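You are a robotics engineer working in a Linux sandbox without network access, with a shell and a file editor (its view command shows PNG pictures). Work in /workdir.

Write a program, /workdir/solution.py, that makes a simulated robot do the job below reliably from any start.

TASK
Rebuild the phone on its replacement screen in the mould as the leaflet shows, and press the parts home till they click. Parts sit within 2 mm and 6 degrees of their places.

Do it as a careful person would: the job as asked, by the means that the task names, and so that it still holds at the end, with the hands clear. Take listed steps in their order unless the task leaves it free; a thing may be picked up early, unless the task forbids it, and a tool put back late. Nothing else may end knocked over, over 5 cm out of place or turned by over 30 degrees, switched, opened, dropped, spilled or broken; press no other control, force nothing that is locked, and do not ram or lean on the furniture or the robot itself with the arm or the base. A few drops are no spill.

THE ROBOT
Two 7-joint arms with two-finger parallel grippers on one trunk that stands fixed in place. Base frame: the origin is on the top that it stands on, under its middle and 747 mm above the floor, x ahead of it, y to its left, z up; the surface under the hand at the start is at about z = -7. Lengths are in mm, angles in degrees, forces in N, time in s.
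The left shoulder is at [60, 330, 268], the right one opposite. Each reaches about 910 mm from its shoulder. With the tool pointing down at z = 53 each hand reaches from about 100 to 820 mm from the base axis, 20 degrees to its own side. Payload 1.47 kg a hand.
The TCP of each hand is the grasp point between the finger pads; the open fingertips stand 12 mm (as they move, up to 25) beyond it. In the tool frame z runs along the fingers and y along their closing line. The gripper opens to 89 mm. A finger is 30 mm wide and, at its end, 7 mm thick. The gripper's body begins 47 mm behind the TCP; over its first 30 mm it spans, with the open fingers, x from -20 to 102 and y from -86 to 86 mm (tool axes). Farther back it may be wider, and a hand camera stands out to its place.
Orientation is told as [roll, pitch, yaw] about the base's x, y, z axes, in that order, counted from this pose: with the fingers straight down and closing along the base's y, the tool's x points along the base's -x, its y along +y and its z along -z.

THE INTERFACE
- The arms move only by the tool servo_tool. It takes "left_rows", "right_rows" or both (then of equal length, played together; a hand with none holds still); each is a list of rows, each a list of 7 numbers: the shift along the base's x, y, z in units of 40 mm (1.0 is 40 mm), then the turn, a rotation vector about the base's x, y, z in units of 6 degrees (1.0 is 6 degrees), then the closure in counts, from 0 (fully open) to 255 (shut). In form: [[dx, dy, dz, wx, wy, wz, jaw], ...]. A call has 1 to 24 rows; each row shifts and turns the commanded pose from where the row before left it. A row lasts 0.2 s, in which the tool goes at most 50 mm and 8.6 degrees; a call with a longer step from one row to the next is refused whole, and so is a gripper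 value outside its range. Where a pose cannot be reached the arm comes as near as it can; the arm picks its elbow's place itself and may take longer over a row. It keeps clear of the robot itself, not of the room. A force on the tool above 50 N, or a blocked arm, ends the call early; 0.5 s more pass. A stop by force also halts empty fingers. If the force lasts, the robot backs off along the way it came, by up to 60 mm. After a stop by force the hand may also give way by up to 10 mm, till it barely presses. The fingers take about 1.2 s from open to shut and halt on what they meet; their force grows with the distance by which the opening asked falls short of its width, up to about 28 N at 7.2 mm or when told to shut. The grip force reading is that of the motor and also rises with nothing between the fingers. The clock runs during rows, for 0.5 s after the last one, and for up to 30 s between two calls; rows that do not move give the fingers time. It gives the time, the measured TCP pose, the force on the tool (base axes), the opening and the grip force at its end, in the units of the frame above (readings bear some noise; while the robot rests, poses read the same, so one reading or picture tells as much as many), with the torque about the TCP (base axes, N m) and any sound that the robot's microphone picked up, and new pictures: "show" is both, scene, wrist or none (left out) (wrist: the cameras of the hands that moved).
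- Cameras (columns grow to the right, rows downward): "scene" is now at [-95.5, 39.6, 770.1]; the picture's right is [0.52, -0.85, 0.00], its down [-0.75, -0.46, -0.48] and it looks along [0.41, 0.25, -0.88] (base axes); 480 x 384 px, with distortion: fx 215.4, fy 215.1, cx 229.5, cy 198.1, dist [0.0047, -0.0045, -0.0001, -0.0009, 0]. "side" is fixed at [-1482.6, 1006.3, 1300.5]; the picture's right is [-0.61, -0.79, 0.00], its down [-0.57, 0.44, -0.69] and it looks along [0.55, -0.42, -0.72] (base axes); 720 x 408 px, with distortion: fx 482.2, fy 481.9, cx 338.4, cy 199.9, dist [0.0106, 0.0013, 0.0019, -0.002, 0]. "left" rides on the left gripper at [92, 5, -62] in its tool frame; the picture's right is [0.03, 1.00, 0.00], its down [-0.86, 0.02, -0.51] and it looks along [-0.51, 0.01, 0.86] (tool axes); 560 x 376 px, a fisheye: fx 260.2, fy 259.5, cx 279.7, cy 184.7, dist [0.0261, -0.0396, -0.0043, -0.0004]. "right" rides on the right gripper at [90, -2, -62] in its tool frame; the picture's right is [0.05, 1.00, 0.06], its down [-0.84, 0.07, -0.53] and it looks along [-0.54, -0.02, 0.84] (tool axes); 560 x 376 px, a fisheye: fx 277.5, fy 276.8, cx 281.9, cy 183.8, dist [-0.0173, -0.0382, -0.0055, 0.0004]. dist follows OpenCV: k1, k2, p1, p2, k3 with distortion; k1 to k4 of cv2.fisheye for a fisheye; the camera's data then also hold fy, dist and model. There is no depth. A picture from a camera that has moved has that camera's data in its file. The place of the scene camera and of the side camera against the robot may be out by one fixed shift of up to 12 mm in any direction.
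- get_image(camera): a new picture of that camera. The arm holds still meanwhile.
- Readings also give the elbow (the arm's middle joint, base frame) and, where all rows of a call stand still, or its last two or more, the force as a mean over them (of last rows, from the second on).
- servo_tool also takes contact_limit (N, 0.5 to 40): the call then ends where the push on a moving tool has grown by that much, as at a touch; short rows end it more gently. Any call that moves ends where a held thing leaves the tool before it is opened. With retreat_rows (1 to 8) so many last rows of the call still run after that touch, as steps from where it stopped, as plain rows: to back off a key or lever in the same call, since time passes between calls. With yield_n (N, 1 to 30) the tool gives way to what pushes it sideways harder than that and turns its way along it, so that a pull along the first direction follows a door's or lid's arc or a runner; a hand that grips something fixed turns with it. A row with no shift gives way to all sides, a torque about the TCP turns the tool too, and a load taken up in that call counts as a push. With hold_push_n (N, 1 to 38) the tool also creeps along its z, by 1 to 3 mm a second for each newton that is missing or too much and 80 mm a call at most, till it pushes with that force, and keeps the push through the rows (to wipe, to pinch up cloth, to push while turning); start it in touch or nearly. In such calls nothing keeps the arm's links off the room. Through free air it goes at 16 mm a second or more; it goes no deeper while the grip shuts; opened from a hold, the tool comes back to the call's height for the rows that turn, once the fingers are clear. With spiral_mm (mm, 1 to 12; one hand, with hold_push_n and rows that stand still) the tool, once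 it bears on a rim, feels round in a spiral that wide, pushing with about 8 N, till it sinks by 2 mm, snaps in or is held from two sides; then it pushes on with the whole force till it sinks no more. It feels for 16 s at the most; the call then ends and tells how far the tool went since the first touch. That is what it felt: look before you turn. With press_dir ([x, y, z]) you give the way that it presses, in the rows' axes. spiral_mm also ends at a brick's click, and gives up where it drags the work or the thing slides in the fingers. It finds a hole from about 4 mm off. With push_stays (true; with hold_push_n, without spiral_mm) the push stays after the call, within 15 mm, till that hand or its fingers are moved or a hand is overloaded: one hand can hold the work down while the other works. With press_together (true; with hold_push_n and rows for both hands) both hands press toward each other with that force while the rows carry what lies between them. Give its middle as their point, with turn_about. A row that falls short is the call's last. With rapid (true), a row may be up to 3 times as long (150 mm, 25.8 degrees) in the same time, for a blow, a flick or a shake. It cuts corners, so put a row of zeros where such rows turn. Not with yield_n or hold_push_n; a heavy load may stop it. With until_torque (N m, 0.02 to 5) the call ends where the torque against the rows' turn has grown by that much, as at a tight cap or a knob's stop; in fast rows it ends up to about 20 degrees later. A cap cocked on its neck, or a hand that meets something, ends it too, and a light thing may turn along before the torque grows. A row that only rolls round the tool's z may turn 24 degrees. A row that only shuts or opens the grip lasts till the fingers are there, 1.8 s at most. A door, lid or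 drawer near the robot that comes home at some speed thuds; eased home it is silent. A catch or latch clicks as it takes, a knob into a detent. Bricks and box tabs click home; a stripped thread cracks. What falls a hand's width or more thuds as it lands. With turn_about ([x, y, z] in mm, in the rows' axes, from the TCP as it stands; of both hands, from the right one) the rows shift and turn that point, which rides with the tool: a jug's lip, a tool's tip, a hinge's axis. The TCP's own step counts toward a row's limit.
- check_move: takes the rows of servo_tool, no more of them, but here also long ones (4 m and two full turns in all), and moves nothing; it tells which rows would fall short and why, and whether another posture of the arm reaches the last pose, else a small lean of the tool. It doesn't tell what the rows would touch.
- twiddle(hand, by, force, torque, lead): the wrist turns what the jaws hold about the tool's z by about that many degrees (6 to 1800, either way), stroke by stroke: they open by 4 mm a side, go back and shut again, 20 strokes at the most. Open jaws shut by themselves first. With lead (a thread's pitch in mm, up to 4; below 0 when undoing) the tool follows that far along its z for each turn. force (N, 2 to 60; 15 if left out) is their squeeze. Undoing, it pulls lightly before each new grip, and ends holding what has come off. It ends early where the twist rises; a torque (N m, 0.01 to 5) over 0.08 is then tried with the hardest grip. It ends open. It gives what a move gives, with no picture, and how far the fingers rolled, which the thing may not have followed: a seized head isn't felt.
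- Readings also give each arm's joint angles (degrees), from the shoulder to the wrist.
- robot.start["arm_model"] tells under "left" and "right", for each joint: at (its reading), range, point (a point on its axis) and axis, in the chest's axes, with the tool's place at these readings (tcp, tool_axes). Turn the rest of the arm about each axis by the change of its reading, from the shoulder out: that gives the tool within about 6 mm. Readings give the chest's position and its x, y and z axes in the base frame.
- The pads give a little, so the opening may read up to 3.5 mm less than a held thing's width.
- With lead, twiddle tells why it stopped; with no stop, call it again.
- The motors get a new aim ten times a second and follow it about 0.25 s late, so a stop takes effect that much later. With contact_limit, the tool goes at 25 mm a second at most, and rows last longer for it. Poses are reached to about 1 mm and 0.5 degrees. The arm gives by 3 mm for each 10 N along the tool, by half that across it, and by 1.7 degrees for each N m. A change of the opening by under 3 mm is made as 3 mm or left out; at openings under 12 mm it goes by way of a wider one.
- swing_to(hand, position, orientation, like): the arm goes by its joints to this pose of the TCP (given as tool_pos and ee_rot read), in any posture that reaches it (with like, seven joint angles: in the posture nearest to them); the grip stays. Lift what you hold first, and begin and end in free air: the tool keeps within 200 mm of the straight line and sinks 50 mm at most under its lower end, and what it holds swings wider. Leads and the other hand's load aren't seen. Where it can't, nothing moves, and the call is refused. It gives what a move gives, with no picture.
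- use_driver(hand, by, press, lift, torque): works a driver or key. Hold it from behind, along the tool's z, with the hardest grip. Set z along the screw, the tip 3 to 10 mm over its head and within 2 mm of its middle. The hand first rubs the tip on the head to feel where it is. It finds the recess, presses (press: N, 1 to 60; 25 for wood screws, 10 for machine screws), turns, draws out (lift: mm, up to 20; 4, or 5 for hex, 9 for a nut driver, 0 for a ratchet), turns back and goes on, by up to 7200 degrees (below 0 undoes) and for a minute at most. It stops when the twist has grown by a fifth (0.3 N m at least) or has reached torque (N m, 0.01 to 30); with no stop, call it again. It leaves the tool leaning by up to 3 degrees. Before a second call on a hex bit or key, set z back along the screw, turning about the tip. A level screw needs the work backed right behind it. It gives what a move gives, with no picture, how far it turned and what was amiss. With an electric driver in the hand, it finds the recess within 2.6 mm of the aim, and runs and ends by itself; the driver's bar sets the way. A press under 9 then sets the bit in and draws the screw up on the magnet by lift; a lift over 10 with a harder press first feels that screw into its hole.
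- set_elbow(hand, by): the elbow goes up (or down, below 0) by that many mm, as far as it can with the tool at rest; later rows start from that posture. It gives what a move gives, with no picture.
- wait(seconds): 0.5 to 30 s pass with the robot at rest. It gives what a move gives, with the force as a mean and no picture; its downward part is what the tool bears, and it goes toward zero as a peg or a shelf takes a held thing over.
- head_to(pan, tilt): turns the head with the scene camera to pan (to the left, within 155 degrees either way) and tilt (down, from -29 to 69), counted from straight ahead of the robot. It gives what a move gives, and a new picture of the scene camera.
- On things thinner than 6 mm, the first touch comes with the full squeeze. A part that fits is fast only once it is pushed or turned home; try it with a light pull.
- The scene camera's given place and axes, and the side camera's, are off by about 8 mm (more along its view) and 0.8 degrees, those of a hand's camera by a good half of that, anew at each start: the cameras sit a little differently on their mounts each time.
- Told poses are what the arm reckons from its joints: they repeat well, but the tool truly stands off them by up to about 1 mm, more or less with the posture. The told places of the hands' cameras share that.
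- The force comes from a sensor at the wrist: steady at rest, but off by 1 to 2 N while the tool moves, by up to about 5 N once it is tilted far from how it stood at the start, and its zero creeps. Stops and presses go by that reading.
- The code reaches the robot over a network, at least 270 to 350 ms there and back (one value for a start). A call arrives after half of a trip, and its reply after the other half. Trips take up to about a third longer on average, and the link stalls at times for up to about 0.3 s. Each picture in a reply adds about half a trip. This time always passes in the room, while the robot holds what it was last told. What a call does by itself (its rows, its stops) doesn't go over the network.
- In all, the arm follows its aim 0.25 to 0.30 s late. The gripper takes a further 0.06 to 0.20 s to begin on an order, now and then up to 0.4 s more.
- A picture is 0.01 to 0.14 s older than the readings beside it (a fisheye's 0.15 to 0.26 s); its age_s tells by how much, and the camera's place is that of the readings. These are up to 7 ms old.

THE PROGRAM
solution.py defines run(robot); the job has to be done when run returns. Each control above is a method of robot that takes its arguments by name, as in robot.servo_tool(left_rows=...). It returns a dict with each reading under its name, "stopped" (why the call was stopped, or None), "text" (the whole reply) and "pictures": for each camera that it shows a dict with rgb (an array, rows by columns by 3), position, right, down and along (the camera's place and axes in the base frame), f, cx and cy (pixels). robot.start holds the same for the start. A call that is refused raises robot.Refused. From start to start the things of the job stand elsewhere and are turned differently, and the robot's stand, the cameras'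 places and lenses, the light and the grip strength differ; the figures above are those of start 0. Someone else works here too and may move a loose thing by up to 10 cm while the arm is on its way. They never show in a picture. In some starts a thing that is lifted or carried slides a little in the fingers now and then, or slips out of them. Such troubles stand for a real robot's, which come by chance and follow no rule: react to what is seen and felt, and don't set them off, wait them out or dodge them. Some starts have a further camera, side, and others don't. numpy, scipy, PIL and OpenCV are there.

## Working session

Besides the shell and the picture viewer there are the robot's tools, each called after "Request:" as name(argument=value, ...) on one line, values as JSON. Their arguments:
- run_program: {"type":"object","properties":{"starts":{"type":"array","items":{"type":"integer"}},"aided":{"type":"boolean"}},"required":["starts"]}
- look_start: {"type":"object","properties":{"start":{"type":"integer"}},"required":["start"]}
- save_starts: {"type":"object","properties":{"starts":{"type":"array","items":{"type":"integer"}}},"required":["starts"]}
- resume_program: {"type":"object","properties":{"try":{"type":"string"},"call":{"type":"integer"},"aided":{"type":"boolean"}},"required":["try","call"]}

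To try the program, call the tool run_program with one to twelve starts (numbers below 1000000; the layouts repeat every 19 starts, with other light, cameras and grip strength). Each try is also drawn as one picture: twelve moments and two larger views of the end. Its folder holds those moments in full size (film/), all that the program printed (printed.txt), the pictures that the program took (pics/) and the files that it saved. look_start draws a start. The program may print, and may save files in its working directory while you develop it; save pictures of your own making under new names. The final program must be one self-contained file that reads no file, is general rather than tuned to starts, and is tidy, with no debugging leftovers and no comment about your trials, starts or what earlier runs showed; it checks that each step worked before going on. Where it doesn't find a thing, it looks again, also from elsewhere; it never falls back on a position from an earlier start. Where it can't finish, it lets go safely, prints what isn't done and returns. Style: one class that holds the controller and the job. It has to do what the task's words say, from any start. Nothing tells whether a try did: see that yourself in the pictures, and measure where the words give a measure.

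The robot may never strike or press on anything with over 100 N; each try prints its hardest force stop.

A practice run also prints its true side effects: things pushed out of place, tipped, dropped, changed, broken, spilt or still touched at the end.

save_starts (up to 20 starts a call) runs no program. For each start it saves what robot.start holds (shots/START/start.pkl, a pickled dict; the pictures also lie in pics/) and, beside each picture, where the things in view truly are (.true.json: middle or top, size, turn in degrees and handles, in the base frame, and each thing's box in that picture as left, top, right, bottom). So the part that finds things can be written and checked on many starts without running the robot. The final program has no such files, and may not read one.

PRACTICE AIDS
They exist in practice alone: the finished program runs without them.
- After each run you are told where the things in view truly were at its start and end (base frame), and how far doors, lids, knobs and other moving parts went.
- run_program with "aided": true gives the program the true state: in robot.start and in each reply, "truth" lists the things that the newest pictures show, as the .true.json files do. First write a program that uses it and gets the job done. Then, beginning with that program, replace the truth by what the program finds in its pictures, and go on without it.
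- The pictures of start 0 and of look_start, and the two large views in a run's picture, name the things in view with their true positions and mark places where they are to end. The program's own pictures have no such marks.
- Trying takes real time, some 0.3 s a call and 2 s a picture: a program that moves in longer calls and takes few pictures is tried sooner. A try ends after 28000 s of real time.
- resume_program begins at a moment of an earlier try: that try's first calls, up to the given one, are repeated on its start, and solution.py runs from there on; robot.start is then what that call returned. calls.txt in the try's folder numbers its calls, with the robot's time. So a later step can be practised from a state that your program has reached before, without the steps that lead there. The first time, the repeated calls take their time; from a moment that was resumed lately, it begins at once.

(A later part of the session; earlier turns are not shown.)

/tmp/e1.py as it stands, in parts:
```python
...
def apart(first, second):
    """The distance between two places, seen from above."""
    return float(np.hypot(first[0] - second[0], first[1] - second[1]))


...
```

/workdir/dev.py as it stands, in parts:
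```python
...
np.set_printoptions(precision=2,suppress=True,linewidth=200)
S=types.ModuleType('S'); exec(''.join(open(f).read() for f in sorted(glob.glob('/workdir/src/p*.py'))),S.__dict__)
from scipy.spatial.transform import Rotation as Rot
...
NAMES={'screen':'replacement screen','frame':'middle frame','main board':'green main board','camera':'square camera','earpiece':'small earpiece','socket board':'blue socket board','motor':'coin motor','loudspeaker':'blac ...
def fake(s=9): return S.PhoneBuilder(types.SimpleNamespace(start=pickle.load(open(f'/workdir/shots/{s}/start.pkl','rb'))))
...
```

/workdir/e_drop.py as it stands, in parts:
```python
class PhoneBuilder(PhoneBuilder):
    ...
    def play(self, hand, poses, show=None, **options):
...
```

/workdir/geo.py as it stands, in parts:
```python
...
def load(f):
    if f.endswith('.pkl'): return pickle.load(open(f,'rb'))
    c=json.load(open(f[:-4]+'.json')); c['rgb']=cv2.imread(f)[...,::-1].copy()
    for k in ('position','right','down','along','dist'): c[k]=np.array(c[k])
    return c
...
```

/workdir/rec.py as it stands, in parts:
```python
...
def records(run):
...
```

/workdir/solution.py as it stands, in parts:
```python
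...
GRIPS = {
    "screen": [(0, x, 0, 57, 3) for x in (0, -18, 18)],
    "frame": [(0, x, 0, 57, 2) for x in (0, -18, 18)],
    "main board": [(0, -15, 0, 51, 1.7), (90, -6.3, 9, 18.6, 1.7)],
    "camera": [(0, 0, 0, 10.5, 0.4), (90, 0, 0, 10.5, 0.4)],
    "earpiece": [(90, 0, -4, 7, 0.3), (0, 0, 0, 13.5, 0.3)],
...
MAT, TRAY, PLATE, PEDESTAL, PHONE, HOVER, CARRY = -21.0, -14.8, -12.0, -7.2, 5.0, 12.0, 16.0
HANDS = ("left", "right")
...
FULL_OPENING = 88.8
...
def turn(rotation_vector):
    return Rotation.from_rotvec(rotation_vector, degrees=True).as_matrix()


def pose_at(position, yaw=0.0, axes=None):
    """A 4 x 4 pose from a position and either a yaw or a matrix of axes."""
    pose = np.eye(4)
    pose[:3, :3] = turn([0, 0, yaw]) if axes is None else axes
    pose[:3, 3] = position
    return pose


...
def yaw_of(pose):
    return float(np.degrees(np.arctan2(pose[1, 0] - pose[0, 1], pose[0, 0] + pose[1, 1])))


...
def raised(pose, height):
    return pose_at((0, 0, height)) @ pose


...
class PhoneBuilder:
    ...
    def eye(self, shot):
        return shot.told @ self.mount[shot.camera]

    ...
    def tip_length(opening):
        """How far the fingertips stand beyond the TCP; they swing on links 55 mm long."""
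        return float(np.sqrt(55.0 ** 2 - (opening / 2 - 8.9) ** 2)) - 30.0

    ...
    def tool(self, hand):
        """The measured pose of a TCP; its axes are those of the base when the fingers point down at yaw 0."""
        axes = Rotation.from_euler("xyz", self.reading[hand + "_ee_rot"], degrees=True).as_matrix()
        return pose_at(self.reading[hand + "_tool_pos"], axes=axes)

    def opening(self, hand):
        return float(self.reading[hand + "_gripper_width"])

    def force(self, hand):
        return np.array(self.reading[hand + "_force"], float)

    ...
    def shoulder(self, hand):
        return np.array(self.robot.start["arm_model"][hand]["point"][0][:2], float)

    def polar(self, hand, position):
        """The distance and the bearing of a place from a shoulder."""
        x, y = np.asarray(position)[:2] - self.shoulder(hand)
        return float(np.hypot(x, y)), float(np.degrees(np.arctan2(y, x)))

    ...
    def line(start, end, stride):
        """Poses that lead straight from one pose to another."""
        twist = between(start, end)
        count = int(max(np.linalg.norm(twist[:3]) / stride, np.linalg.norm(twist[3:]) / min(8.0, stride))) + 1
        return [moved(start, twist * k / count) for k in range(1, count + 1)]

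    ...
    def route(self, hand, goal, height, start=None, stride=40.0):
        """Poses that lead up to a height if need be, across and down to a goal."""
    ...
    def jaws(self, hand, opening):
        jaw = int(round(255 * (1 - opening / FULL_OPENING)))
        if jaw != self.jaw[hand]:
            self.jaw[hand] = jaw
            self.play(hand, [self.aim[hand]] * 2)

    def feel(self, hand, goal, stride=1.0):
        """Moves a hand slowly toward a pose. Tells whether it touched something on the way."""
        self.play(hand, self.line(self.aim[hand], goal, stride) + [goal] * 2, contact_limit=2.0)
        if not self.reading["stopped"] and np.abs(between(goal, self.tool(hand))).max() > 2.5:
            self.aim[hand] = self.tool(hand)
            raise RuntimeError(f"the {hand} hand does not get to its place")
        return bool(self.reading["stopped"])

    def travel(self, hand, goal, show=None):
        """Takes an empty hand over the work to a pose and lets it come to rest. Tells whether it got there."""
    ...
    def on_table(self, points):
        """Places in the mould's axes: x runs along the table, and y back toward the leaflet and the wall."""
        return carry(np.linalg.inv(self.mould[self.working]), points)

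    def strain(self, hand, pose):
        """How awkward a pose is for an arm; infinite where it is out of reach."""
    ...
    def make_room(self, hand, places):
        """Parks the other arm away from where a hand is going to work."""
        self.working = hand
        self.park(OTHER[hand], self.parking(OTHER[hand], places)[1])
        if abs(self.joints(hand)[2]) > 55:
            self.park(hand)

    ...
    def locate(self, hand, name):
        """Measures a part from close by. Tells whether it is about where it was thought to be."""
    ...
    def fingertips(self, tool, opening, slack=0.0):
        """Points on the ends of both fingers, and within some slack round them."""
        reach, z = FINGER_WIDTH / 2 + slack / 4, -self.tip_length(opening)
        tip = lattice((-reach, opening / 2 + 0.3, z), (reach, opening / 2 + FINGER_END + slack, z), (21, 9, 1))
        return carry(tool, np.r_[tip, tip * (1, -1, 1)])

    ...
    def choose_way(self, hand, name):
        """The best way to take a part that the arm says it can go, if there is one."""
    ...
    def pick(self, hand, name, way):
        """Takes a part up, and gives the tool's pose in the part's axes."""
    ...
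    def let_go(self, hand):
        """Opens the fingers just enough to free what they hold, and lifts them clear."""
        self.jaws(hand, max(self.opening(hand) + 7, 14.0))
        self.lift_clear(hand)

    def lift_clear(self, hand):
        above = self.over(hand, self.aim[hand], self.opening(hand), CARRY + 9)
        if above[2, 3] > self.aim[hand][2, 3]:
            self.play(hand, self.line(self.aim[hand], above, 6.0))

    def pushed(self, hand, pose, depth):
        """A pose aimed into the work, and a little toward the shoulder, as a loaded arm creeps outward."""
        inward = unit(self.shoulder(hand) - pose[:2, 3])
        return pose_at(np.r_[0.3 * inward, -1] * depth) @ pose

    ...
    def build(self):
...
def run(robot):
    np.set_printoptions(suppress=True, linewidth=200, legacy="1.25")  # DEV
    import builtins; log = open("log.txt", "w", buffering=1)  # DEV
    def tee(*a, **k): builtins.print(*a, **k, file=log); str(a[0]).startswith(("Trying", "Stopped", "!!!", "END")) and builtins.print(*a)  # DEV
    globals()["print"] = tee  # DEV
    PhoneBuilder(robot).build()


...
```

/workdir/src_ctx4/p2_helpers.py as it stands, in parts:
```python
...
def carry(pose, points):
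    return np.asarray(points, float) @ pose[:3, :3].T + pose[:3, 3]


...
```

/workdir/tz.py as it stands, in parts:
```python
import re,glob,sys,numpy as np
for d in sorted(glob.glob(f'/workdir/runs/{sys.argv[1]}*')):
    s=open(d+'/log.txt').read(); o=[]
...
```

```bash
cd /workdir && cat > lg.sh <<'EOF'
#!/bin/bash
# lg.sh RUN [from-part] [to-part]   env W=width, N=max lines per part
f=$(ls -d /workdir/runs/$1)/log.txt
sed -E 's/ +\| [0-9.]+ (stopped: )?touch.*//; s/ +\| [0-9.]+ / |/; s/  +/ /g; s/\[ /[/g; s/ \]/]/g; s/off guess //; s/(^| |\[|-)0\./\1./g; s/locate [a-z ]*(l|r)(eft|ight)/L \1/; s/stopped in row [0-9]+ \([a-z]+ hand\): //; s/; the commanded.*//; s/ \(the readings.*//; s/Trying again/TA/; s/ phone \[[^]]*\]//; s/, /,/g; s/last look/ll/' $f | grep -v '^\s*$' | awk -v a="== $2" -v b="== $3" -v n=${N:-1000} 'BEGIN{p=(a=="== ")} /^==/{k=0} b!="== "&&index($0,b)==1{if(p)exit} a!="== "&&index($0,a)==1{p=1} p&&k++<n' | cut -c1-${W:-150}
EOF
N=26 ./lg.sh 038_start28 camera "socket"; N=22 ./lg.sh 038_start28 motor "loud";  N=30 ./lg.sh 038_start32 camera "earp"
```

```text
== camera 631.3
 L r [.81,.81] [.5 -1. .3 . -. -23.4] z -6.91
 way right (0,0,0,90,0,0,4.2,0) 2.1 risk .0 r 255 371
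 ll .89 1.0 [.15 .1 -.01] grip False [-.2 -.38 -.95] 10.3 10.5 [.1 .1 -.3]
FORCED DROP 18 37
TA: the camera did not get to the mould.
 sighting 0 right .29 1.0 .3 0 [306. -213. 3.] 48
 sighting 0 right .55 1.0 .3 0 [313. -197. 1.] 0
 L l [.03,.07,.16,.29,.29,-.05] [-5.6 -10.7 14. . -. 52.7] z -.98
 sighting 0 right .32 1.0 .3 1 [306. -212. 3.] 48
 sighting 0 right .48 1.0 .3 1 [313. -197. 2.] 0
 sighting 0 right .4 1.0 .3 0 [288. -42. 2.] 76
 L r [.12,.15,.12,.17,.18,.28] [4.7 -21.9 2.7 . . -69.9] z -12.3
 sighting 0 right .35 1.0 .3 1 [306. -213. 3.] 48
 sighting 0 right .5 1.0 .3 1 [313. -197. 2.] 0
 sighting 4 right .61 1.0 .0 0 [339. -413. 1.] 83
 sighting 14 right .62 1.0 .0 0 [306. 11. 2.] -1
 sighting 14 right .68 1.0 .0 0 [307. -8. 1.] -1
 L r [.06,.02,.15,.14,.16,.22] [-7.4 13.7 19.6 -3.6 4.3 4.] z 3.72
 sighting 0 right .36 1.0 .3 1 [306. -213. 3.] 48
 sighting 0 right .49 1.0 .3 1 [312. -197. 2.] -1
 sighting 4 right .6 1.0 .0 0 [339. -413. 1.] 83
 sighting 6 left .31 1.0 .3 0 [285. 52. 2.] 2
 sighting 13 left .63 1.0 .0 0 [292. 10. 2.] -1
 L r [.15,.09,.14,.09,.18,.34] [-17.3 6.4 10.4 -. . 2.3] z -4.61
 sighting 0 right .31 1.0 .3 1 [306. -213. 3.] 49
== earpiece 3108.9
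 L l [.89,.26] [-.9 .8 -.1 -. . 8.4] z -6.94
 way left (0,0,0,0,-9,3,3.1,9) 8.1 risk .0 r 673 452
 ll .81 1.0 [.36 -.38 .02] grip False [-.45 -.18 .41] 6.9 6.8 [-.4 1.2 .2]
FORCED DROP 6 37
TA: the earpiece did not get to the mould.
 sighting 0 left .18 1.0 .3 0 [222. -329. 2.] 4
 sighting 0 left .48 1.0 .0 0 [291. -347. 3.] 175
 sighting 1 left .71 .86 .0 0 [204. -386. 1.] 111
 sighting 2 left .62 1.0 .3 0 [367. 294. 2.] 35
 L l [.33,.21,.33,.32] [-1.1 . -3.6 -. . .1] z -18.27
 sighting 0 left .21 1.0 .3 0 [222. -329. 2.] 5
 sighting 0 left .28 1.0 .3 0 [225. -269. 2.] 84
 sighting 2 left .61 1.0 .3 1 [369. 292. 2.] 35
 sighting 2 left .62 1.0 .3 1 [363. 301. 2.] 35
 sighting 2 left .59 1.0 .3 0 [346. 325. 2.] 35
 sighting 3 left .73 1.0 .3 0 [400. 242. 2.] 36
 L l [.33,.26,.35,.32] [1.5 -.1 -3.2 . . -.7] z -18.06
 sighting 0 left .21 1.0 .3 0 [222. -331. 1.] 20
 sighting 1 left .68 .8 .0 0 [204. -386. 2.] 126
 sighting 2 left .62 1.0 .3 1 [369. 292. 2.] 35
 sighting 2 left .63 1.0 .3 1 [358. 308. 2.] 35
 sighting 2 left .6 1.0 .3 0 [348. 322. 2.] 35
 sighting 3 left .72 1.0 .3 0 [412. 225. 1.] 36
 L l [.33,.23,.41,.35,.29] [1.5 -.5 -3.7 . . -.6] z -18.74
 sighting 0 left .19 1.0 .3 0 [222. -329. 2.] 5
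== motor 4557.2
 L r [.93,.93] [.2 -.4 -.4 -. -. 1.7] z -7.35
 way right (0,0,0,90,-15,0,4.4,15) 7.1 risk .0 r 163 426
 ll .82 1.0 [.23 .47 -.] grip False [-.07 -.5 -.32] 9.5 9.7 [1.3 -.1 .2]
FORCED DROP 14 38
TA: the motor did not get to the mould.
 sighting 0 left .54 1.0 .3 0 [227. -288. -2.] 0
 sighting 5 left .56 .92 .3 0 [426. 203. 1.] 0
 sighting 6 right .6 1.0 .3 0 [227. -288. 1.] 0
 L l [.53,.53,.53,.53] [-1.4 -.9 -.7 . -. 1.3] z -15.68
 sighting 0 left .53 1.0 .3 1 [227. -289. -3.] 1
 sighting 4 left .52 1.0 .3 0 [368. 293. 2.] 0
 L l [.28,.28] [-1.2 -1.2 -1.5 -. . -2.1] z -15.99
 |left hand out of reach,approached as far as the arm can: row 6 (row 6: the arm would meet the other arm; short by 10.0 mm and 4.0 degrees)
 sighting 0 left .57 1.0 .3 1 [227. -288. 1.] 0
 sighting 5 left .38 1.0 .3 0 [281. 39. 2.] -1
 sighting 6 right .6 1.0 .3 1 [228. -288. 2.] 0
 sighting 7 right .75 1.0 .0 0 [341. -415. 2.] 0
 L r [.5,.5,.57,.57] [-1.4 -1.5 -5.3 -. -. -.8] z -19.85
 way right (0,180,0,210,0,0,4.1,0) 14.1 risk 12.0 r 298 428
 touch ('right',0) 0 6.3 1.95 slid [.5 -24.6 .] [-.1 -22.9 -5.6 .] [-1.8 1.8 7.4]
 L r [.01,.01,.53,.54] [-24.2 -.2 .7 . -. 2.1] z -19.15
== camera 692.7
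 L r [.93,.93] [-.6 1.2 1.1 -. -. -14.9] z -6.38
 way right (0,0,0,270,0,0,4.4,0) 2.2 risk .0 r 328 530
 ll .81 1.0 [.19 .04 -.01] grip False [-.48 .17 .71] 10.7 10.9 [1.3 1.1 4.1]
FORCED DROP 10 25
TA: the camera did not get to the mould.
 sighting 0 left .56 1.0 .3 0 [45. -28. -3.] 67
 sighting 0 left .76 1.0 .3 0 [211. 175. -1.] -4
 L l [.15,.05,.19,.2] [-5.4 14.7 18.5 -. . 5.5] z 5.08
 sighting 0 left .44 1.0 .0 0 [276. 52. -3.] 1
 sighting 0 left .56 1.0 .3 0 [186. 193. .] 63
 sighting 5 left .69 1.0 .3 0 [145. 603. -2.] 22
 sighting 5 left .7 1.0 .3 0 [258. 630. -3.] 23
 L l [.56,.37,.46] [1.6 -1.8 -3.2 -. . -1.] z -18.53
 way left (0,180,0,90,0,0,4.7,1) 14.5 risk 12.0 r 360 206
 touch ('left',2) 0 12.6 -2.63 slid [-22.8 9.5 -.] [-23.7 9.5 -.3 .1] [-1.9 -.2 6.2]
 L l [-.07,-.07,.41] [-26. -.5 25.5 . -. -12.9] z 6.97
 sighting 0 left .79 1.0 .3 1 [211. 175. -1.] -2
 sighting 0 left .78 1.0 .3 0 [152. 176. -2.] 20
 L r [.01,-.11,.58,.26,.62] [-20.8 -15.6 -.9 4.1 -5.6 -21.1] z -15.55
 L r [.44,.29,.57,.42,.35] [-.4 .4 .1 7.4 -6.4 -.5] z -15.58
 way right (0,0,0,0,3,0,4.4,3) 5.1 risk .7 r 486 537
 ll .2 1.0 [-.09 -.16 .] TA: the camera is no longer seen where it was.
 L r [.43,.25,.59,.38] [-.1 .1 . 12.8 -8.2 -3.5] z -15.56
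 way right (1,0,0,270,6,-3,4.5,7) 6.5 risk .6 r 486 530
 ll .21 .98 [.15 -.04 .] TA: the camera is no longer seen where it was.
 L r [.43,.24,.6,.41] [.1 -.1 -.1 13.1 -7.7 -1.1] z -15.53
 way right (1,0,0,180,-9,0,5.1,9) 6.4 risk .3 r 480 531
 ll .67 1.0 [-.03 -.12 .01] grip True [.12 -1.97 3.92] 10.7 5.6 [-2.6 .1 5.5]
TA: the fingers missed the camera.
```

```bash
cd /workdir && cat rv.py rw.py; python3 - <<'EOF'
import pickle
R=pickle.load(open('/workdir/runs/038_start28/records.pkl','rb'))
print(R[30]['truth'][1])
EOF
```

```text
# rv.py RUN  -> list records ; rv.py RUN half zoom ncol idx[:shot]... -> crops round the estimated pose
from rec import *
R=records(sys.argv[1])
if len(sys.argv)<4:
    for i,r in enumerate(R):
        if len(sys.argv)==3 and r['name']!=sys.argv[2]: continue
        t=[t for t in r['truth'] or [] if t['name']==NAMES.get(r['name'])]
        print(i,r['tag'],r['name'],r['hand'][0],pp(r['pose']).round(1) if 'pose' in r else '',round(r.get('likeness',0),2),(t[0]['centre'],t[0]['foot_top_z'][0],t[0]['yaw'],t[0]['tilt']) if t else '')
    sys.exit()
half,z,nc=int(sys.argv[2]),float(sys.argv[3]),int(sys.argv[4]); ims=[]
for a in sys.argv[5:]:
    i,k=(list(map(int,a.split(':')))+[0])[:2]; r=R[i]; B,shots=restore(r); s=shots[k]; P=r['pose']
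    c=B.project(s,P[:3,3]).round().astype(int); im=np.pad(gam(s.rgb),((half,half),(half,half),(0,0)))[c[1]:c[1]+2*half,c[0]:c[0]+2*half]
    im=cv2.resize(im,None,fx=z,fy=z,interpolation=cv2.INTER_CUBIC).copy()
    if os.environ.get('O'):
        sl=B.model(r['name']).slabs[0].corners; q=(B.project(s,S.carry(P,sl[:len(sl)//2]*B.scale))-c+half+.5)*z
        cv2.polylines(im,[q.round().astype(np.int32)],True,(255,0,0),1)
    ims.append(label(im,f"{a} {r['tag']}"))
save('a',grid(ims,nc))
# rw.py half zoom ncol RUN#idx[:shot]... crops with outline of fitted (red) and guess (green)
from rec import *
half,z,nc=int(sys.argv[1]),float(sys.argv[2]),int(sys.argv[3]); ims=[]; C={}
for a in sys.argv[4:]:
    run,b=a.split('#'); R=C.setdefault(run,None) or records(run); C[run]=R
    i,k=(list(map(int,b.split(':')))+[0])[:2]; r=R[i]; B,shots=restore(r); s=shots[k]; P=r['pose'] if not os.environ.get('G') else r['guess']
    c=B.project(s,P[:3,3]).round().astype(int); im=np.pad(gam(s.rgb),((half,half),(half,half),(0,0)))[c[1]:c[1]+2*half,c[0]:c[0]+2*half]
    im=cv2.resize(im,None,fx=z,fy=z,interpolation=cv2.INTER_CUBIC).copy()
    for Q,col in ((r['pose'],(255,0,0)),(r['guess'],(0,255,0)))[:int(os.environ.get('O',0))]:
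        sl=[x for x in B.model(r['name']).slabs if x.capped][0].corners; q=(B.project(s,S.carry(Q,sl[:len(sl)//2]*B.scale))-c+half+.5)*z
        cv2.polylines(im,[q.round().astype(np.int32)],True,col,1)
    t=[t for t in r['truth'] or [] if t['name']==NAMES.get(r['name'])]
    if os.environ.get('T'): print(a,pp(r['pose']).round(1),pp(r['guess']).round(1),(t[0]['centre'],t[0]['foot_top_z'][0],t[0]['yaw'],t[0]['tilt']) if t else '')
    ims.append(label(im,f"{a[9:]} {r['tag']}"))
save('a',grid(ims,nc))
{'name': 'small earpiece', 'centre': [220.0, -326.0, 12.0], 'size': [7.0, 13.0, 3.0], 'yaw': -82.0, 'tilt': 0, 'foot_top_z': [10.0, 13.0]}
```

```bash
cd /workdir && cat > drops.py <<'EOF'
# drops.py RUNPREFIX : true landing pose after each pick that did not reach the mould
from rec import *
for d in sorted(sum((glob.glob('runs/'+a+'*') for a in sys.argv[1:]),[])):
    if not os.path.exists(d+'/records.pkl'): continue
    R=pickle.load(open(d+'/records.pkl','rb')); done=set()
    for i,r in enumerate(R[:-1]):
        if r['tag']=='pre' and R[i+1]['tag']!='held' and r['name'] not in done and r['truth']:
            n=r['name']; t0=[t for t in r['truth'] if t['name']==NAMES[n]]
            later=[(j,t) for j in range(i+1,len(R)) for t in R[j]['truth'] if t['name']==NAMES[n]]
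            if not later: print(d[5:],i,n,'never seen again'); done.add(n); continue
            j,t=later[0]
            if t0 and S.apart(t0[0]['centre'],t['centre'])<1.5: continue
            done.add(n); print(d[5:],j,n,t['centre'],'on table',S.carry(np.linalg.inv(r['mould']),t['centre'])[:2].round(),'z',(np.array(t['foot_top_z'])-r['mould'][2,3]).round(),'tilt',t['tilt'])
EOF
python3 drops.py 038 036 03[0-4] 02
```

```text
036_start13 57 motor [207.0, 131.0, -8.0] on table [100.  26.] z [-23. -20.] tilt 0
036_start13 93 cover [285.0, 508.0, 3.0] on table [-281.   86.] z [-23.   1.] tilt 9
036_start18 49 socket board [277.0, 269.0, 16.0] on table [-256.   14.] z [-6. -4.] tilt 1
036_start2 41 earpiece [289.0, -147.0, 22.0] on table [ 3. 13.] z [4. 7.] tilt 0
036_start2 55 socket board [283.0, 61.0, 12.0] on table [-205.   13.] z [-6. -3.] tilt 1
036_start2 81 shield [273.0, -49.0, -3.0] on table [-95.  -3.] z [-22. -20.] tilt 0
036_start2 112 cover [316.0, -451.0, 9.0] on table [308.  32.] z [-15.   0.] tilt 9
036_start3 45 loudspeaker [338.0, 211.0, 28.0] on table [-55.  11.] z [ 6. 11.] tilt 6
038_start21 8 screen [311.0, -247.0, 5.0] on table [104.  34.] z [-22.  -2.] tilt 11
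038_start21 23 main board [277.0, -97.0, 25.0] on table [-46.   2.] z [ 4. 11.] tilt 5
038_start21 36 earpiece [330.0, 23.0, -3.0] on table [-166.   56.] z [-21. -18.] tilt 180
038_start21 200 socket board [276.0, 25.0, 3.0] on table [-168.    2.] z [-15. -13.] tilt 0
038_start21 256 motor [259.0, -88.0, 24.0] on table [-56. -17.] z [ 4. 11.] tilt 20
038_start21 264 loudspeaker [229.0, -10.0, 8.0] on table [-134.  -45.] z [-15.  -2.] tilt 36
038_start21 286 battery [223.0, -30.0, 6.0] on table [-114.  -52.] z [-15.  -7.] tilt 3
038_start28 8 screen [336.0, 125.0, 5.0] on table [-127.   53.] z [-21.  -3.] tilt 16
038_start28 27 camera [308.0, -208.0, 17.0] on table [204.  11.] z [-3.  2.] tilt 180
038_start28 278 earpiece [223.0, -333.0, 8.0] on table [325. -78.] z [-16.  -3.] tilt 125
038_start28 402 motor [227.0, -289.0, 3.0] on table [282. -74.] z [-16. -12.] tilt 180
038_start28 460 loudspeaker [232.0, -77.0, 3.0] on table [ 70. -60.] z [-22.  -6.] tilt 21
038_start28 470 battery [316.0, -171.0, 5.0] on table [167.  21.] z [-21.  -1.] tilt 12
038_start28 582 cover [250.0, 244.0, 7.0] on table [-250.  -28.] z [-21.   3.] tilt 9
038_start32 8 screen [248.0, 299.0, 9.0] on table [-70.  59.] z [-22.  17.] tilt 22
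038_start32 21 frame [232.0, 474.0, 7.0] on table [-244.   34.] z [-7. -3.] tilt 0
038_start32 35 camera [264.0, -16.0, 0.0] on table [245.  89.] z [-16. -11.] tilt 180
038_start32 91 motor [217.0, 51.0, -1.0] on table [179.  39.] z [-16. -13.] tilt 0
038_start32 100 loudspeaker [195.0, 228.0, 18.0] on table [ 4. 10.] z [4. 7.] tilt 0
038_start32 109 battery [248.0, 149.0, -1.0] on table [81. 65.] z [-21.  -4.] tilt 15
038_start32 119 shield [257.0, 9.0, -2.0] on table [220.  81.] z [-16. -14.] tilt 0
038_start32 209 cover [286.0, 434.0, 7.0] on table [-206.   90.] z [-8. -3.] tilt 0
038_start37 8 screen [213.0, -234.0, 16.0] on table [242. -84.] z [-6. -4.] tilt 0
038_start37 16 frame [234.0, -54.0, 19.0] on table [ 64. -51.] z [-23.  18.] tilt 30
038_start37 26 main board [186.0, 297.0, 11.0] on table [-289.  -76.] z [-20.   2.] tilt 25
038_start37 87 socket board [287.0, 144.0, 6.0] on table [-130.   16.] z [-16. -13.] tilt 1
038_start37 138 motor [265.0, 337.0, 7.0] on table [-324.    7.] z [-16. -12.] tilt 0
038_start37 262 battery [262.0, 66.0, 47.0] on table [-54. -16.] z [18. 36.] tilt 13
038_start37 487 cover [247.0, -164.0, 15.0] on table [174. -45.] z [-15.   4.] tilt 6
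```

```bash
cd /workdir && for r in 036_start0 036_start9 036_start2 036_start3 036_start13 036_start18; do echo $r; ./lg.sh $r | grep -E "^==|held|left the tool" | sed -E 's/ put.*//; s/== ([a-z]{4}).*/\1/; s/ held [.0-9-]+ [.0-9]+ \[([^ ]+) ([^ ]+) ([^ ]+) ([^ ]+) ([^ ]+) .*/(\1 \2 \3)/; s/.*left the tool.*/OUT/' | tr '\n' ' '; echo; done; grep -h -B3 "left the tool" runs/036*/log.txt | grep "left the tool" | cut -c1-60
```

```text
036_start0
scre (-.31 .19 .7) fram (-.47 -.11 .36) main (.22 .08 -.21) came (-.42 -.04 -.) earp (-.2 -.35 .02) sock (-.09 -1.89 .03) moto (.01 -.1 -.01) loud (.68 -.36 -.11) batt (-.29 -.13 -.03) shie (-.31 .16 .12) cove (-2.32 -.03 -.23) 
036_start9
scre (-.43 .39 -.11) fram (-.19 .03 -.21) main (.67 -.12 -.03) came (-.94 .01 -.04) earp (.02 -.24 -.01) sock (-.16 -.02 -.02) moto (-.02 1.81 .32) loud (.67 .27 -.32) batt (-.85 .06 .07) shie (-.13 -.09 .13) cove (-.77 .03 -.48) 
036_start2
scre (-.08 .04 .08) fram (.22 .25 -.16) main (.15 -.3 -.26) came (.62 -.01 .01) earp OUT (.07 .89 -.1) sock OUT OUT OUT (-.6 .66 -.05) moto (.03 -2.14 .04) loud (-.1 .35 -.13) batt (.52 .37 .01) shie OUT cove OUT (.45 .06 -.36) 
036_start3
scre (-.28 .26 .32) fram (.13 -.05 -.2) main (.75 -.14 .03) came (.75 .01 .02) earp (.12 -.1 .01) sock (-.1 -.37 -.07) moto (.02 -1.08 .01) loud OUT (1.96 -.06 -.63) batt (-.13 -.02 .36) shie (-.65 -.56 .05) cove (.91 .22 .27) 
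036_start13
scre (-.97 -.28 -.26) fram (-.09 -.25 .71) main (.28 -.39 -.19) came (-1.67 . -.04) earp (.03 -1.07 -.03) sock (.06 .54 -.05) moto OUT (-.01 -.39 .) loud (.19 .03 -.15) batt (.81 -.03 -.32) shie (-.27 -1.37 -.) cove OUT (-.64 -.42 .53) 
036_start18
scre (-.06 -.17 .54) fram (-.25 -.06 .75) main (.26 .71 -.29) came earp (.12 .25 .02) sock OUT (.87 .07 -.12) moto (-.04 -1.55 .02) loud (-.8 -.09 -.13) batt (-.34 .1 -.09) shie (-.16 .56 1.14) cove (-.41 .18 -.31) 
     | 1390.1 stopped in row 17 (left hand): the held thing 
     | 2350.7 stopped in row 17 (left hand): the held thing 
     | 828.1 stopped in row 4 (left hand): the held thing le
     | 744.3 stopped in row 23 (right hand): the held thing 
     | 1017.6 stopped in row 3 (right hand): the held thing 
     | 1045.3 stopped in row 4 (right hand): the held thing 
  last look 0.92 1.0 [-0.09 -0.47  0.13]      | 1101.2 stopp
     | 1544.9 stopped in row 21 (left hand): the held thing 
     | 1996.2 stopped in row 14 (right hand): the held thing
     | 910.7 stopped in row 10 (left hand): the held thing l
```

```bash
cd /workdir; ls runs | tr '\n' ' '; grep -l -i "pinch\|flat" e*.py
```

```text
002_start9 003_start9 004_start9 005_start9 007_start9 008_start9 009_start11 009_start13 009_start8 010_start2 011_start2 012_start2 013_start2 014_start2 015_start2 016_start2 017_start2 018_start2 019_start2 020_start2 021_start2 022_start2 023_start2 024_start8 025_start9 026_start9 027_start9 028_start9 029_start1 029_start10 029_start18 029_start3 029_start5 029_start8 030_start1 030_start12 030_start13 030_start3 030_start6 030_start8 031_start13 032_start13 033_start9 034_start13 035_start2 036_start0 036_start13 036_start18 036_start2 036_start3 036_start9 038_start21 038_start28 038_start32 038_start37 e2.py
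```

```bash
cd /workdir
cat > lab.py <<'EOF'
# lab.py RUN exp.py : builds solution.py that restores the calibration of RUN and runs experiment(B)
import sys,pickle,glob,base64,re,numpy as np
from dev import NAMES,S
d=glob.glob(f'/workdir/runs/{sys.argv[1]}*')[0]; R=pickle.load(open(d+'/records.pkl','rb'))
st={k:{r['hand']:np.array(r[k]).tolist() for r in R[:2]} for k in ('mount','mould','gain','scale')}
T={t['name']:t for r in R[:6] for t in r['truth']}; pad=R[0]['mould'][2,3]
st['places']={k:S.pose_at([*T[n]['centre'][:2],pad-7.2],T[n]['yaw']).tolist() for k,n in NAMES.items() if n in T}
src=''.join(open(f).read() for f in sorted(glob.glob('/workdir/src/p*.py')))
src=src.replace('    PhoneBuilder(robot).build()',f'''    B = PhoneBuilder(robot); st = {st!r}
    B.mount.update({{h: np.array(v) for h, v in st["mount"].items()}}); B.mould = {{h: np.array(v) for h, v in st["mould"].items()}}
    B.gain.update({{h: np.float32(v) for h, v in st["gain"].items()}}); B.scales = st["scale"]
    B.places = {{h: np.array(v) for h, v in st["places"].items()}}; B.stands = dict(B.places)
    B.shoulder = lambda h: np.array({ {h:S.PhoneBuilder.shoulder(__import__('dev').fake(9),h).tolist() for h in S.HANDS}!r}[h])
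    for h in HANDS: B.jaw[h] = int(round(255 * (1 - min(B.opening(h), FULL_OPENING) / FULL_OPENING)))
    experiment(B)
''')
src+=f'\nNAMES={NAMES!r}\n'+'''
def true(B, h, name, fresh=True):
    r = B.robot.get_image(camera=h) if fresh else B.reading
    t = [t for t in r.get("truth") or [] if t["name"] == NAMES[name]]
    return t[0] if t else None
def tell(B, h, name):
    t = true(B, h, name)
    return t and (B.on_table(t["centre"])[:2].round().tolist(), (np.array(t["foot_top_z"]) - B.mould[h][2, 3]).round().tolist(), t["yaw"], t["tilt"])
'''+open(sys.argv[2]).read()
open('/workdir/solution.py','w').write(src); compile(src,'s','exec')
clock=R[5]['clock']
for l in open(d+'/calls.txt'):
    if str(clock) in l: print(l[:100])
EOF
python3 - <<'EOF'
import pickle
for s in (0,2,9,13): print({h:pickle.load(open(f'/workdir/shots/{s}/start.pkl','rb'))['arm_model'][h]['point'][0] for h in ('left','right')})
EOF
head -3 runs/038_start21/calls.txt | cut -c1-200
cat > e.py <<'EOF'
def experiment(B):
    h = "right"; M = B.mould[h]; pad = M[2, 3]
    B.make_room(h, [M[:3, 3], B.places["shield"][:3, 3]])
    B.jaws(h, 0)
    yaw = B.polar(h, M[:3, 3])[1] + 180 + 60
    for pitch in (0, 3, 6, 10, 15, 25, 35, -6, -15, 0):
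        P = pose_at(M[:3, 3], yaw) @ pose_at((0, 0, 0), axes=turn([0, pitch, 0])) @ pose_at((-15 * np.sign(pitch), 0, B.tip_length(0)))
        B.travel(h, raised(P, 12)); o = []
        for k in range(2):
            B.feel(h, raised(P, -6), 0.7); o.append(round(B.fingertips(B.tool(h), 0)[:, 2].min() - pad, 2))
            B.play(h, [raised(P, 5)] * 3)
        print("pitch", pitch, o)
    spot = carry(M, (0, 110, MAT))
    for name in ("socket board", "shield", "main board"):
        B.locate(h, name); way = B.choose_way(h, name); grip = B.pick(h, name, way)
        put = pose_at(spot, yaw_of(B.places[name])) @ grip
        B.play(h, B.route(h, raised(put, 8), pad + 45, stride=25)); B.feel(h, raised(put, -2)); B.let_go(h)
        B.places[name] = put @ np.linalg.inv(grip)
        for rank, pitch in ((1, 20), (0, 20), (1, 10), (0, 10), (1, 6)):
            t = true(B, h, name)
            if t and apart(t["centre"], B.places.get(name, np.eye(4))[:3, 3]) > 8:
                B.places[name] = pose_at([*t["centre"][:2], t["foot_top_z"][0]], t["yaw"])
            if not B.locate(h, name): continue
            gyaw, x, y, width, _ = GRIPS[name][rank]; width *= B.scale
            x, y = {"main board": (-6.3, 9 * rank), "shield": (0, 0)}.get(name, (x, y))
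            takes = [B.places[name] @ pose_at((x, y, 0), gyaw + flip) @ pose_at((0, 0, 0), axes=turn([0, pitch, 0])) @ pose_at((-15, 0, B.tip_length(width))) for flip in (0, 180)]
            take = min(takes, key=lambda p: B.strain(h, p))
            B.jaws(h, width + 5); B.travel(h, raised(take, 10))
            B.feel(h, raised(take, -5)); z0 = B.tool(h)[2, 3] - take[2, 3]
            B.play(h, [B.pushed(h, B.tool(h), 1.0)] * 2)
            B.jaws(h, width - 3); B.play(h, [B.aim[h]] * 2)
            o = (B.opening(h), round(B.tool(h)[2, 3] - take[2, 3], 2), B.force(h), B.reading[h + "_finger_force"])
            B.play(h, B.line(B.aim[h], raised(take, 12), 5) + [raised(take, 12)] * 2)
            o += (B.opening(h), tell(B, h, name))
            B.jaws(h, 0); B.play(h, [B.aim[h]] * 3)
            print("PINCH", name, rank, pitch, round(width, 1), round(z0, 2), *o, "shut", B.opening(h))
            if B.opening(h) > 3: B.feel(h, raised(take, 0))
            B.let_go(h)
        if B.locate(h, name):
            P = pose_at(carry(B.places[name], (0, 0, 1.5)), yaw) @ pose_at((0, 0, 0), axes=turn([0, 20, 0])) @ pose_at((-15, 0, B.tip_length(0)))
            B.jaws(h, 0); B.travel(h, raised(P, 10)); a = tell(B, h, name)
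            B.feel(h, raised(P, -5)); S0 = B.tool(h); E = pose_at(turn([0, 0, yaw]) @ (0, 15, 0)) @ S0
            B.play(h, [S0] * 3 + B.line(S0, E, 1.5) + [E] * 2, hold_push_n=5.0); f = B.force(h)
            B.aim[h] = raised(B.tool(h), -2); B.lift_clear(h); B.aim[h] = B.tool(h); B.jaws(h, 60)
            print("DRAG", name, a, tell(B, h, name), f)
EOF
python3 lab.py 038_start21 e.py
```

```text
{'left': [60.0, 330.0, 0.0], 'right': [60.0, -330.0, 0.0]}
{'left': [60.0, 330.0, 0.0], 'right': [60.0, -330.0, 0.0]}
{'left': [60.0, 330.0, 0.0], 'right': [60.0, -330.0, 0.0]}
{'left': [60.0, 330.0, 0.0], 'right': [60.0, -330.0, 0.0]}
1 3.3 s servo_tool
2 5.2 s servo_tool
3 9.4 s servo_tool
46 190.9 s servo_tool
```

Request:
resume_program(try="038_start21", call=46, aided=true)

```text
start 21: the program ran to its end; ended at 1171 s after 401 calls; force stops 1, the hardest at 50 N; side effects: none; picture: runs/039_start21/film.png
truly, at the start (base frame, mm): replacement screen middle [301.0, -339.0, 12.0], turned -173.0 degrees; small earpiece middle [330.0, 107.0, 13.0], turned 45.0 degrees; coin motor middle [325.0, 224.0, 13.0], turned 41.0 degrees; middle frame middle [308.0, -434.0, 12.0], turned -173.0 degrees; green main board middle [247.0, 149.0, 12.0], turned 36.0 degrees; square camera middle [380.0, 153.0, 14.0], turned -117.0 degrees; blue socket board middle [280.0, 60.0, 12.0], turned 19.0 degrees; black loudspeaker middle [229.0, 6.0, 13.0], turned 71.0 degrees; flat battery middle [170.0, 77.0, 14.0], turned 47.0 degrees; steel shield middle [284.0, 188.0, 12.0], turned 33.0 degrees; blue rear cover middle [317.0, -525.0, 9.0], turned -176.0 degrees; battery carton middle [583.0, 223.0, 90.0], turned -98.0 degrees; battery carton middle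 [584.0, 232.0, 52.0], turned -104.0 degrees; battery carton middle [583.0, 223.0, 15.0], turned -97.0 degrees; leaflet middle [599.0, -155.0, 123.0], turned -90.0 degrees; component rest middle [271.0, 113.0, 4.0], turned 45.0 degrees
truly, at the end (base frame, mm): replacement screen middle [301.0, -339.0, 12.0], turned -173.0 degrees; small earpiece middle [330.0, 107.0, 13.0], turned 45.0 degrees; coin motor middle [325.0, 224.0, 13.0], turned 41.0 degrees; middle frame middle [308.0, -434.0, 12.0], turned -173.0 degrees; green main board middle [403.0, -135.0, -2.0], turned 41.0 degrees; square camera middle [380.0, 153.0, 14.0], turned -117.0 degrees; blue socket board middle [430.0, -116.0, -3.0], turned 37.0 degrees; black loudspeaker middle [229.0, 6.0, 13.0], turned 71.0 degrees; flat battery middle [170.0, 77.0, 14.0], turned 47.0 degrees; steel shield middle [415.0, -126.0, -3.0], turned 38.0 degrees; blue rear cover middle [317.0, -525.0, 9.0], turned -176.0 degrees; leaflet middle [599.0, -155.0, 123.0], turned -90.0 degrees; component rest middle [271.0, 113.0, 4.0], turned 45.0 degrees; shell rest middle [307.0, -429.0, 3.0], turned 95.0 degrees; battery carton middle [583.0, 223.0, 90.0], turned -98.0 degrees; battery carton middle [583.0, 223.0, 15.0], turned -97.0 degrees
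```

```bash
cd /workdir; W=220 ./lg.sh 039_start21 | grep -E "pitch|PINCH|DRAG|limit|left the"
```

```text
pitch 0 [.2,.2]
pitch 3 [.12,.3]
pitch 6 [-.05,.1]
pitch 10 [.34,.14]
pitch 15 [.34,.24]
pitch 25 [.16,.26]
pitch 35 [.17,.37]
pitch -6 [.13,.18]
pitch -15 [.12,.12]
pitch 0 [.06,.23]
PINCH socket board 1 20 17.1 .81 16.4 .71 [.4 -.4 3.7] 15.9 16.4 ([-.0,109.0],[-10.0,-8.0],18.0,0) shut 16.4
PINCH socket board 0 20 34.6 .76 33.6 1.36 [-.8 -2.7 12.2] 16.8 33.6 ([-.0,110.0],[-11.0,-9.0],19.0,0) shut 33.6
PINCH socket board 1 10 17.1 1.2 16.4 1.0 [-.1 -.1 3.6] 15.9 16.4 ([-.0,109.0],[-11.0,-9.0],18.0,0) shut 16.4
PINCH socket board 0 10 34.6 .37 33.6 1.17 [.6 -.8 5.6] 16.3 33.6 ([-2.0,110.0],[-10.0,-8.0],19.0,0) shut 33.6
 |the force on the tool passed its limit at 50 N
PINCH socket board 1 6 17.1 1.01 16.4 1.11 [.9 . .4] 15.0 16.4 ([-2.0,110.0],[-11.0,-8.0],18.0,0) shut 16.4
DRAG socket board ([-2.0,110.0],[-21.0,-19.0],18.0,0) ([-6.0,124.0],[-21.0,-19.0],18.0,0) [-.4 -.8 4.]
PINCH shield 1 20 18.1 .92 17.8 .42 [1.4 -.8 3.4] 17.9 17.8 ([-1.0,109.0],[-10.0,-5.0],33.0,6) shut 17.8
PINCH shield 0 20 50.1 -.15 50.0 .25 [.2 1. 5.1] 17.4 50.0 ([-.0,109.0],[-10.0,-5.0],34.0,5) shut 50.0
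PINCH shield 1 10 18.1 1.23 17.8 .73 [.1 -.1 3.3] 18.4 17.8 ([-.0,108.0],[-10.0,-5.0],34.0,6) shut 17.8
PINCH shield 0 10 50.1 -.76 50.0 .24 [.6 . 5.3] 18.3 50.0 ([-2.0,109.0],[-9.0,-5.0],34.0,5) shut 50.0
 |the held thing left the tool
PINCH shield 1 6 18.1 1.13 17.5 .73 [-.7 -.3 4.1] 16.7 11.2 ([-5.0,111.0],[-21.0,-17.0],37.0,5) shut .0
DRAG shield ([-5.0,111.0],[-21.0,-17.0],37.0,5) ([-8.0,124.0],[-21.0,-17.0],38.0,5) [-2.1 .2 6.2]
PINCH main board 1 20 18.5 2.18 17.1 1.78 [-.6 -2.1 5.] 16.1 17.1 ([-.0,109.0],[-11.0,-6.0],36.0,6) shut 17.1
PINCH main board 0 20 50.7 -.44 51.1 .06 [-1. .3 6.8] 17.5 51.1 ([-1.0,110.0],[-9.0,-4.0],37.0,6) shut 51.1
PINCH main board 1 10 18.5 2.22 16.8 1.62 [-2.4 -.3 4.8] 17.3 16.8 ([-1.0,110.0],[-11.0,-6.0],37.0,6) shut 16.8
PINCH main board 0 10 50.7 -1.27 51.1 -.27 [-1.3 -1.1 11.3] 17.7 51.1 ([-1.0,110.0],[-9.0,-3.0],37.0,6) shut 51.1
 |the held thing left the tool
PINCH main board 1 6 18.5 2.31 15.7 2.01 [.4 .1 .3] .2 15.7 ([-3.0,113.0],[-21.0,-16.0],39.0,5) shut .0
DRAG main board ([-3.0,113.0],[-21.0,-16.0],39.0,5) ([-7.0,126.0],[-21.0,-16.0],41.0,5) [-2.1 .1 6.]
```

```bash
cd /workdir && grep -B3 -A1 "passed its limit" runs/039_start21/log.txt | cut -c1-130; t=$(grep "passed its limit" runs/039_start21/log.txt | awk '{print $2}'); grep -B4 -A3 " $t s" runs/039_start21/calls.txt; for t in 2740.9 2771.0 3019.0 3049.2; do grep -B4 -A3 " $t s" runs/038_start21/calls.txt | tr '\n' ';'; echo; done; ls runs/038_start21; grep -c . runs/038_start21/printed.txt
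```

```text
 locate socket board right [0.89, 0.18] off guess [-0.   0.7  0.4  0.  -0.  -0.2] z -21.69
PINCH socket board 0 10 34.6 0.37 33.6 1.17 [ 0.6 -0.8  5.6] 16.3 33.6 ([-2.0, 110.0], [-10.0, -8.0], 19.0, 0) shut 33.6
 locate socket board right [0.89, 0.2] off guess [ 1.   0.3 -0.1  0.  -0.   0.2] z -21.77
     | 546.4 stopped in row 2 (right hand): the force on the tool passed its limit at 50 N (the readings are from after the stop);
PINCH socket board 1 6 17.1 1.01 16.4 1.11 [0.9 0.  0.4] 15.0 16.4 ([-2.0, 110.0], [-11.0, -8.0], 18.0, 0) shut 16.4
187 538.4 s servo_tool
188 540.9 s servo_tool
189 544.0 s servo_tool
190 545.2 s servo_tool
191 546.4 s servo_tool
192 547.9 s servo_tool
193 550.3 s servo_tool
194 550.6 s get_image
749 2732.2 s servo_tool;750 2735.2 s servo_tool;751 2737.6 s servo_tool;752 2738.8 s servo_tool;753 2740.9 s servo_tool;754 2742.2 s servo_tool;755 2743.3 s servo_tool;756 2747.6 s servo_tool;
761 2762.9 s servo_tool;762 2765.9 s servo_tool;763 2768.2 s servo_tool;764 2769.4 s servo_tool;765 2771.0 s servo_tool;766 2772.3 s servo_tool;767 2773.5 s servo_tool;768 2777.2 s servo_tool;
826 3010.4 s servo_tool;827 3013.4 s servo_tool;828 3015.7 s servo_tool;829 3017.0 s servo_tool;830 3019.0 s servo_tool;831 3020.2 s servo_tool;832 3022.4 s servo_tool;833 3025.8 s servo_tool;
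838 3040.6 s servo_tool;839 3043.7 s servo_tool;840 3046.0 s servo_tool;841 3047.3 s servo_tool;842 3049.2 s servo_tool;843 3050.2 s servo_tool;844 3052.5 s servo_tool;845 3056.4 s servo_tool;
calls.txt
film
film.png
log.txt
pics
printed.txt
records.pkl
solution.py
21
```

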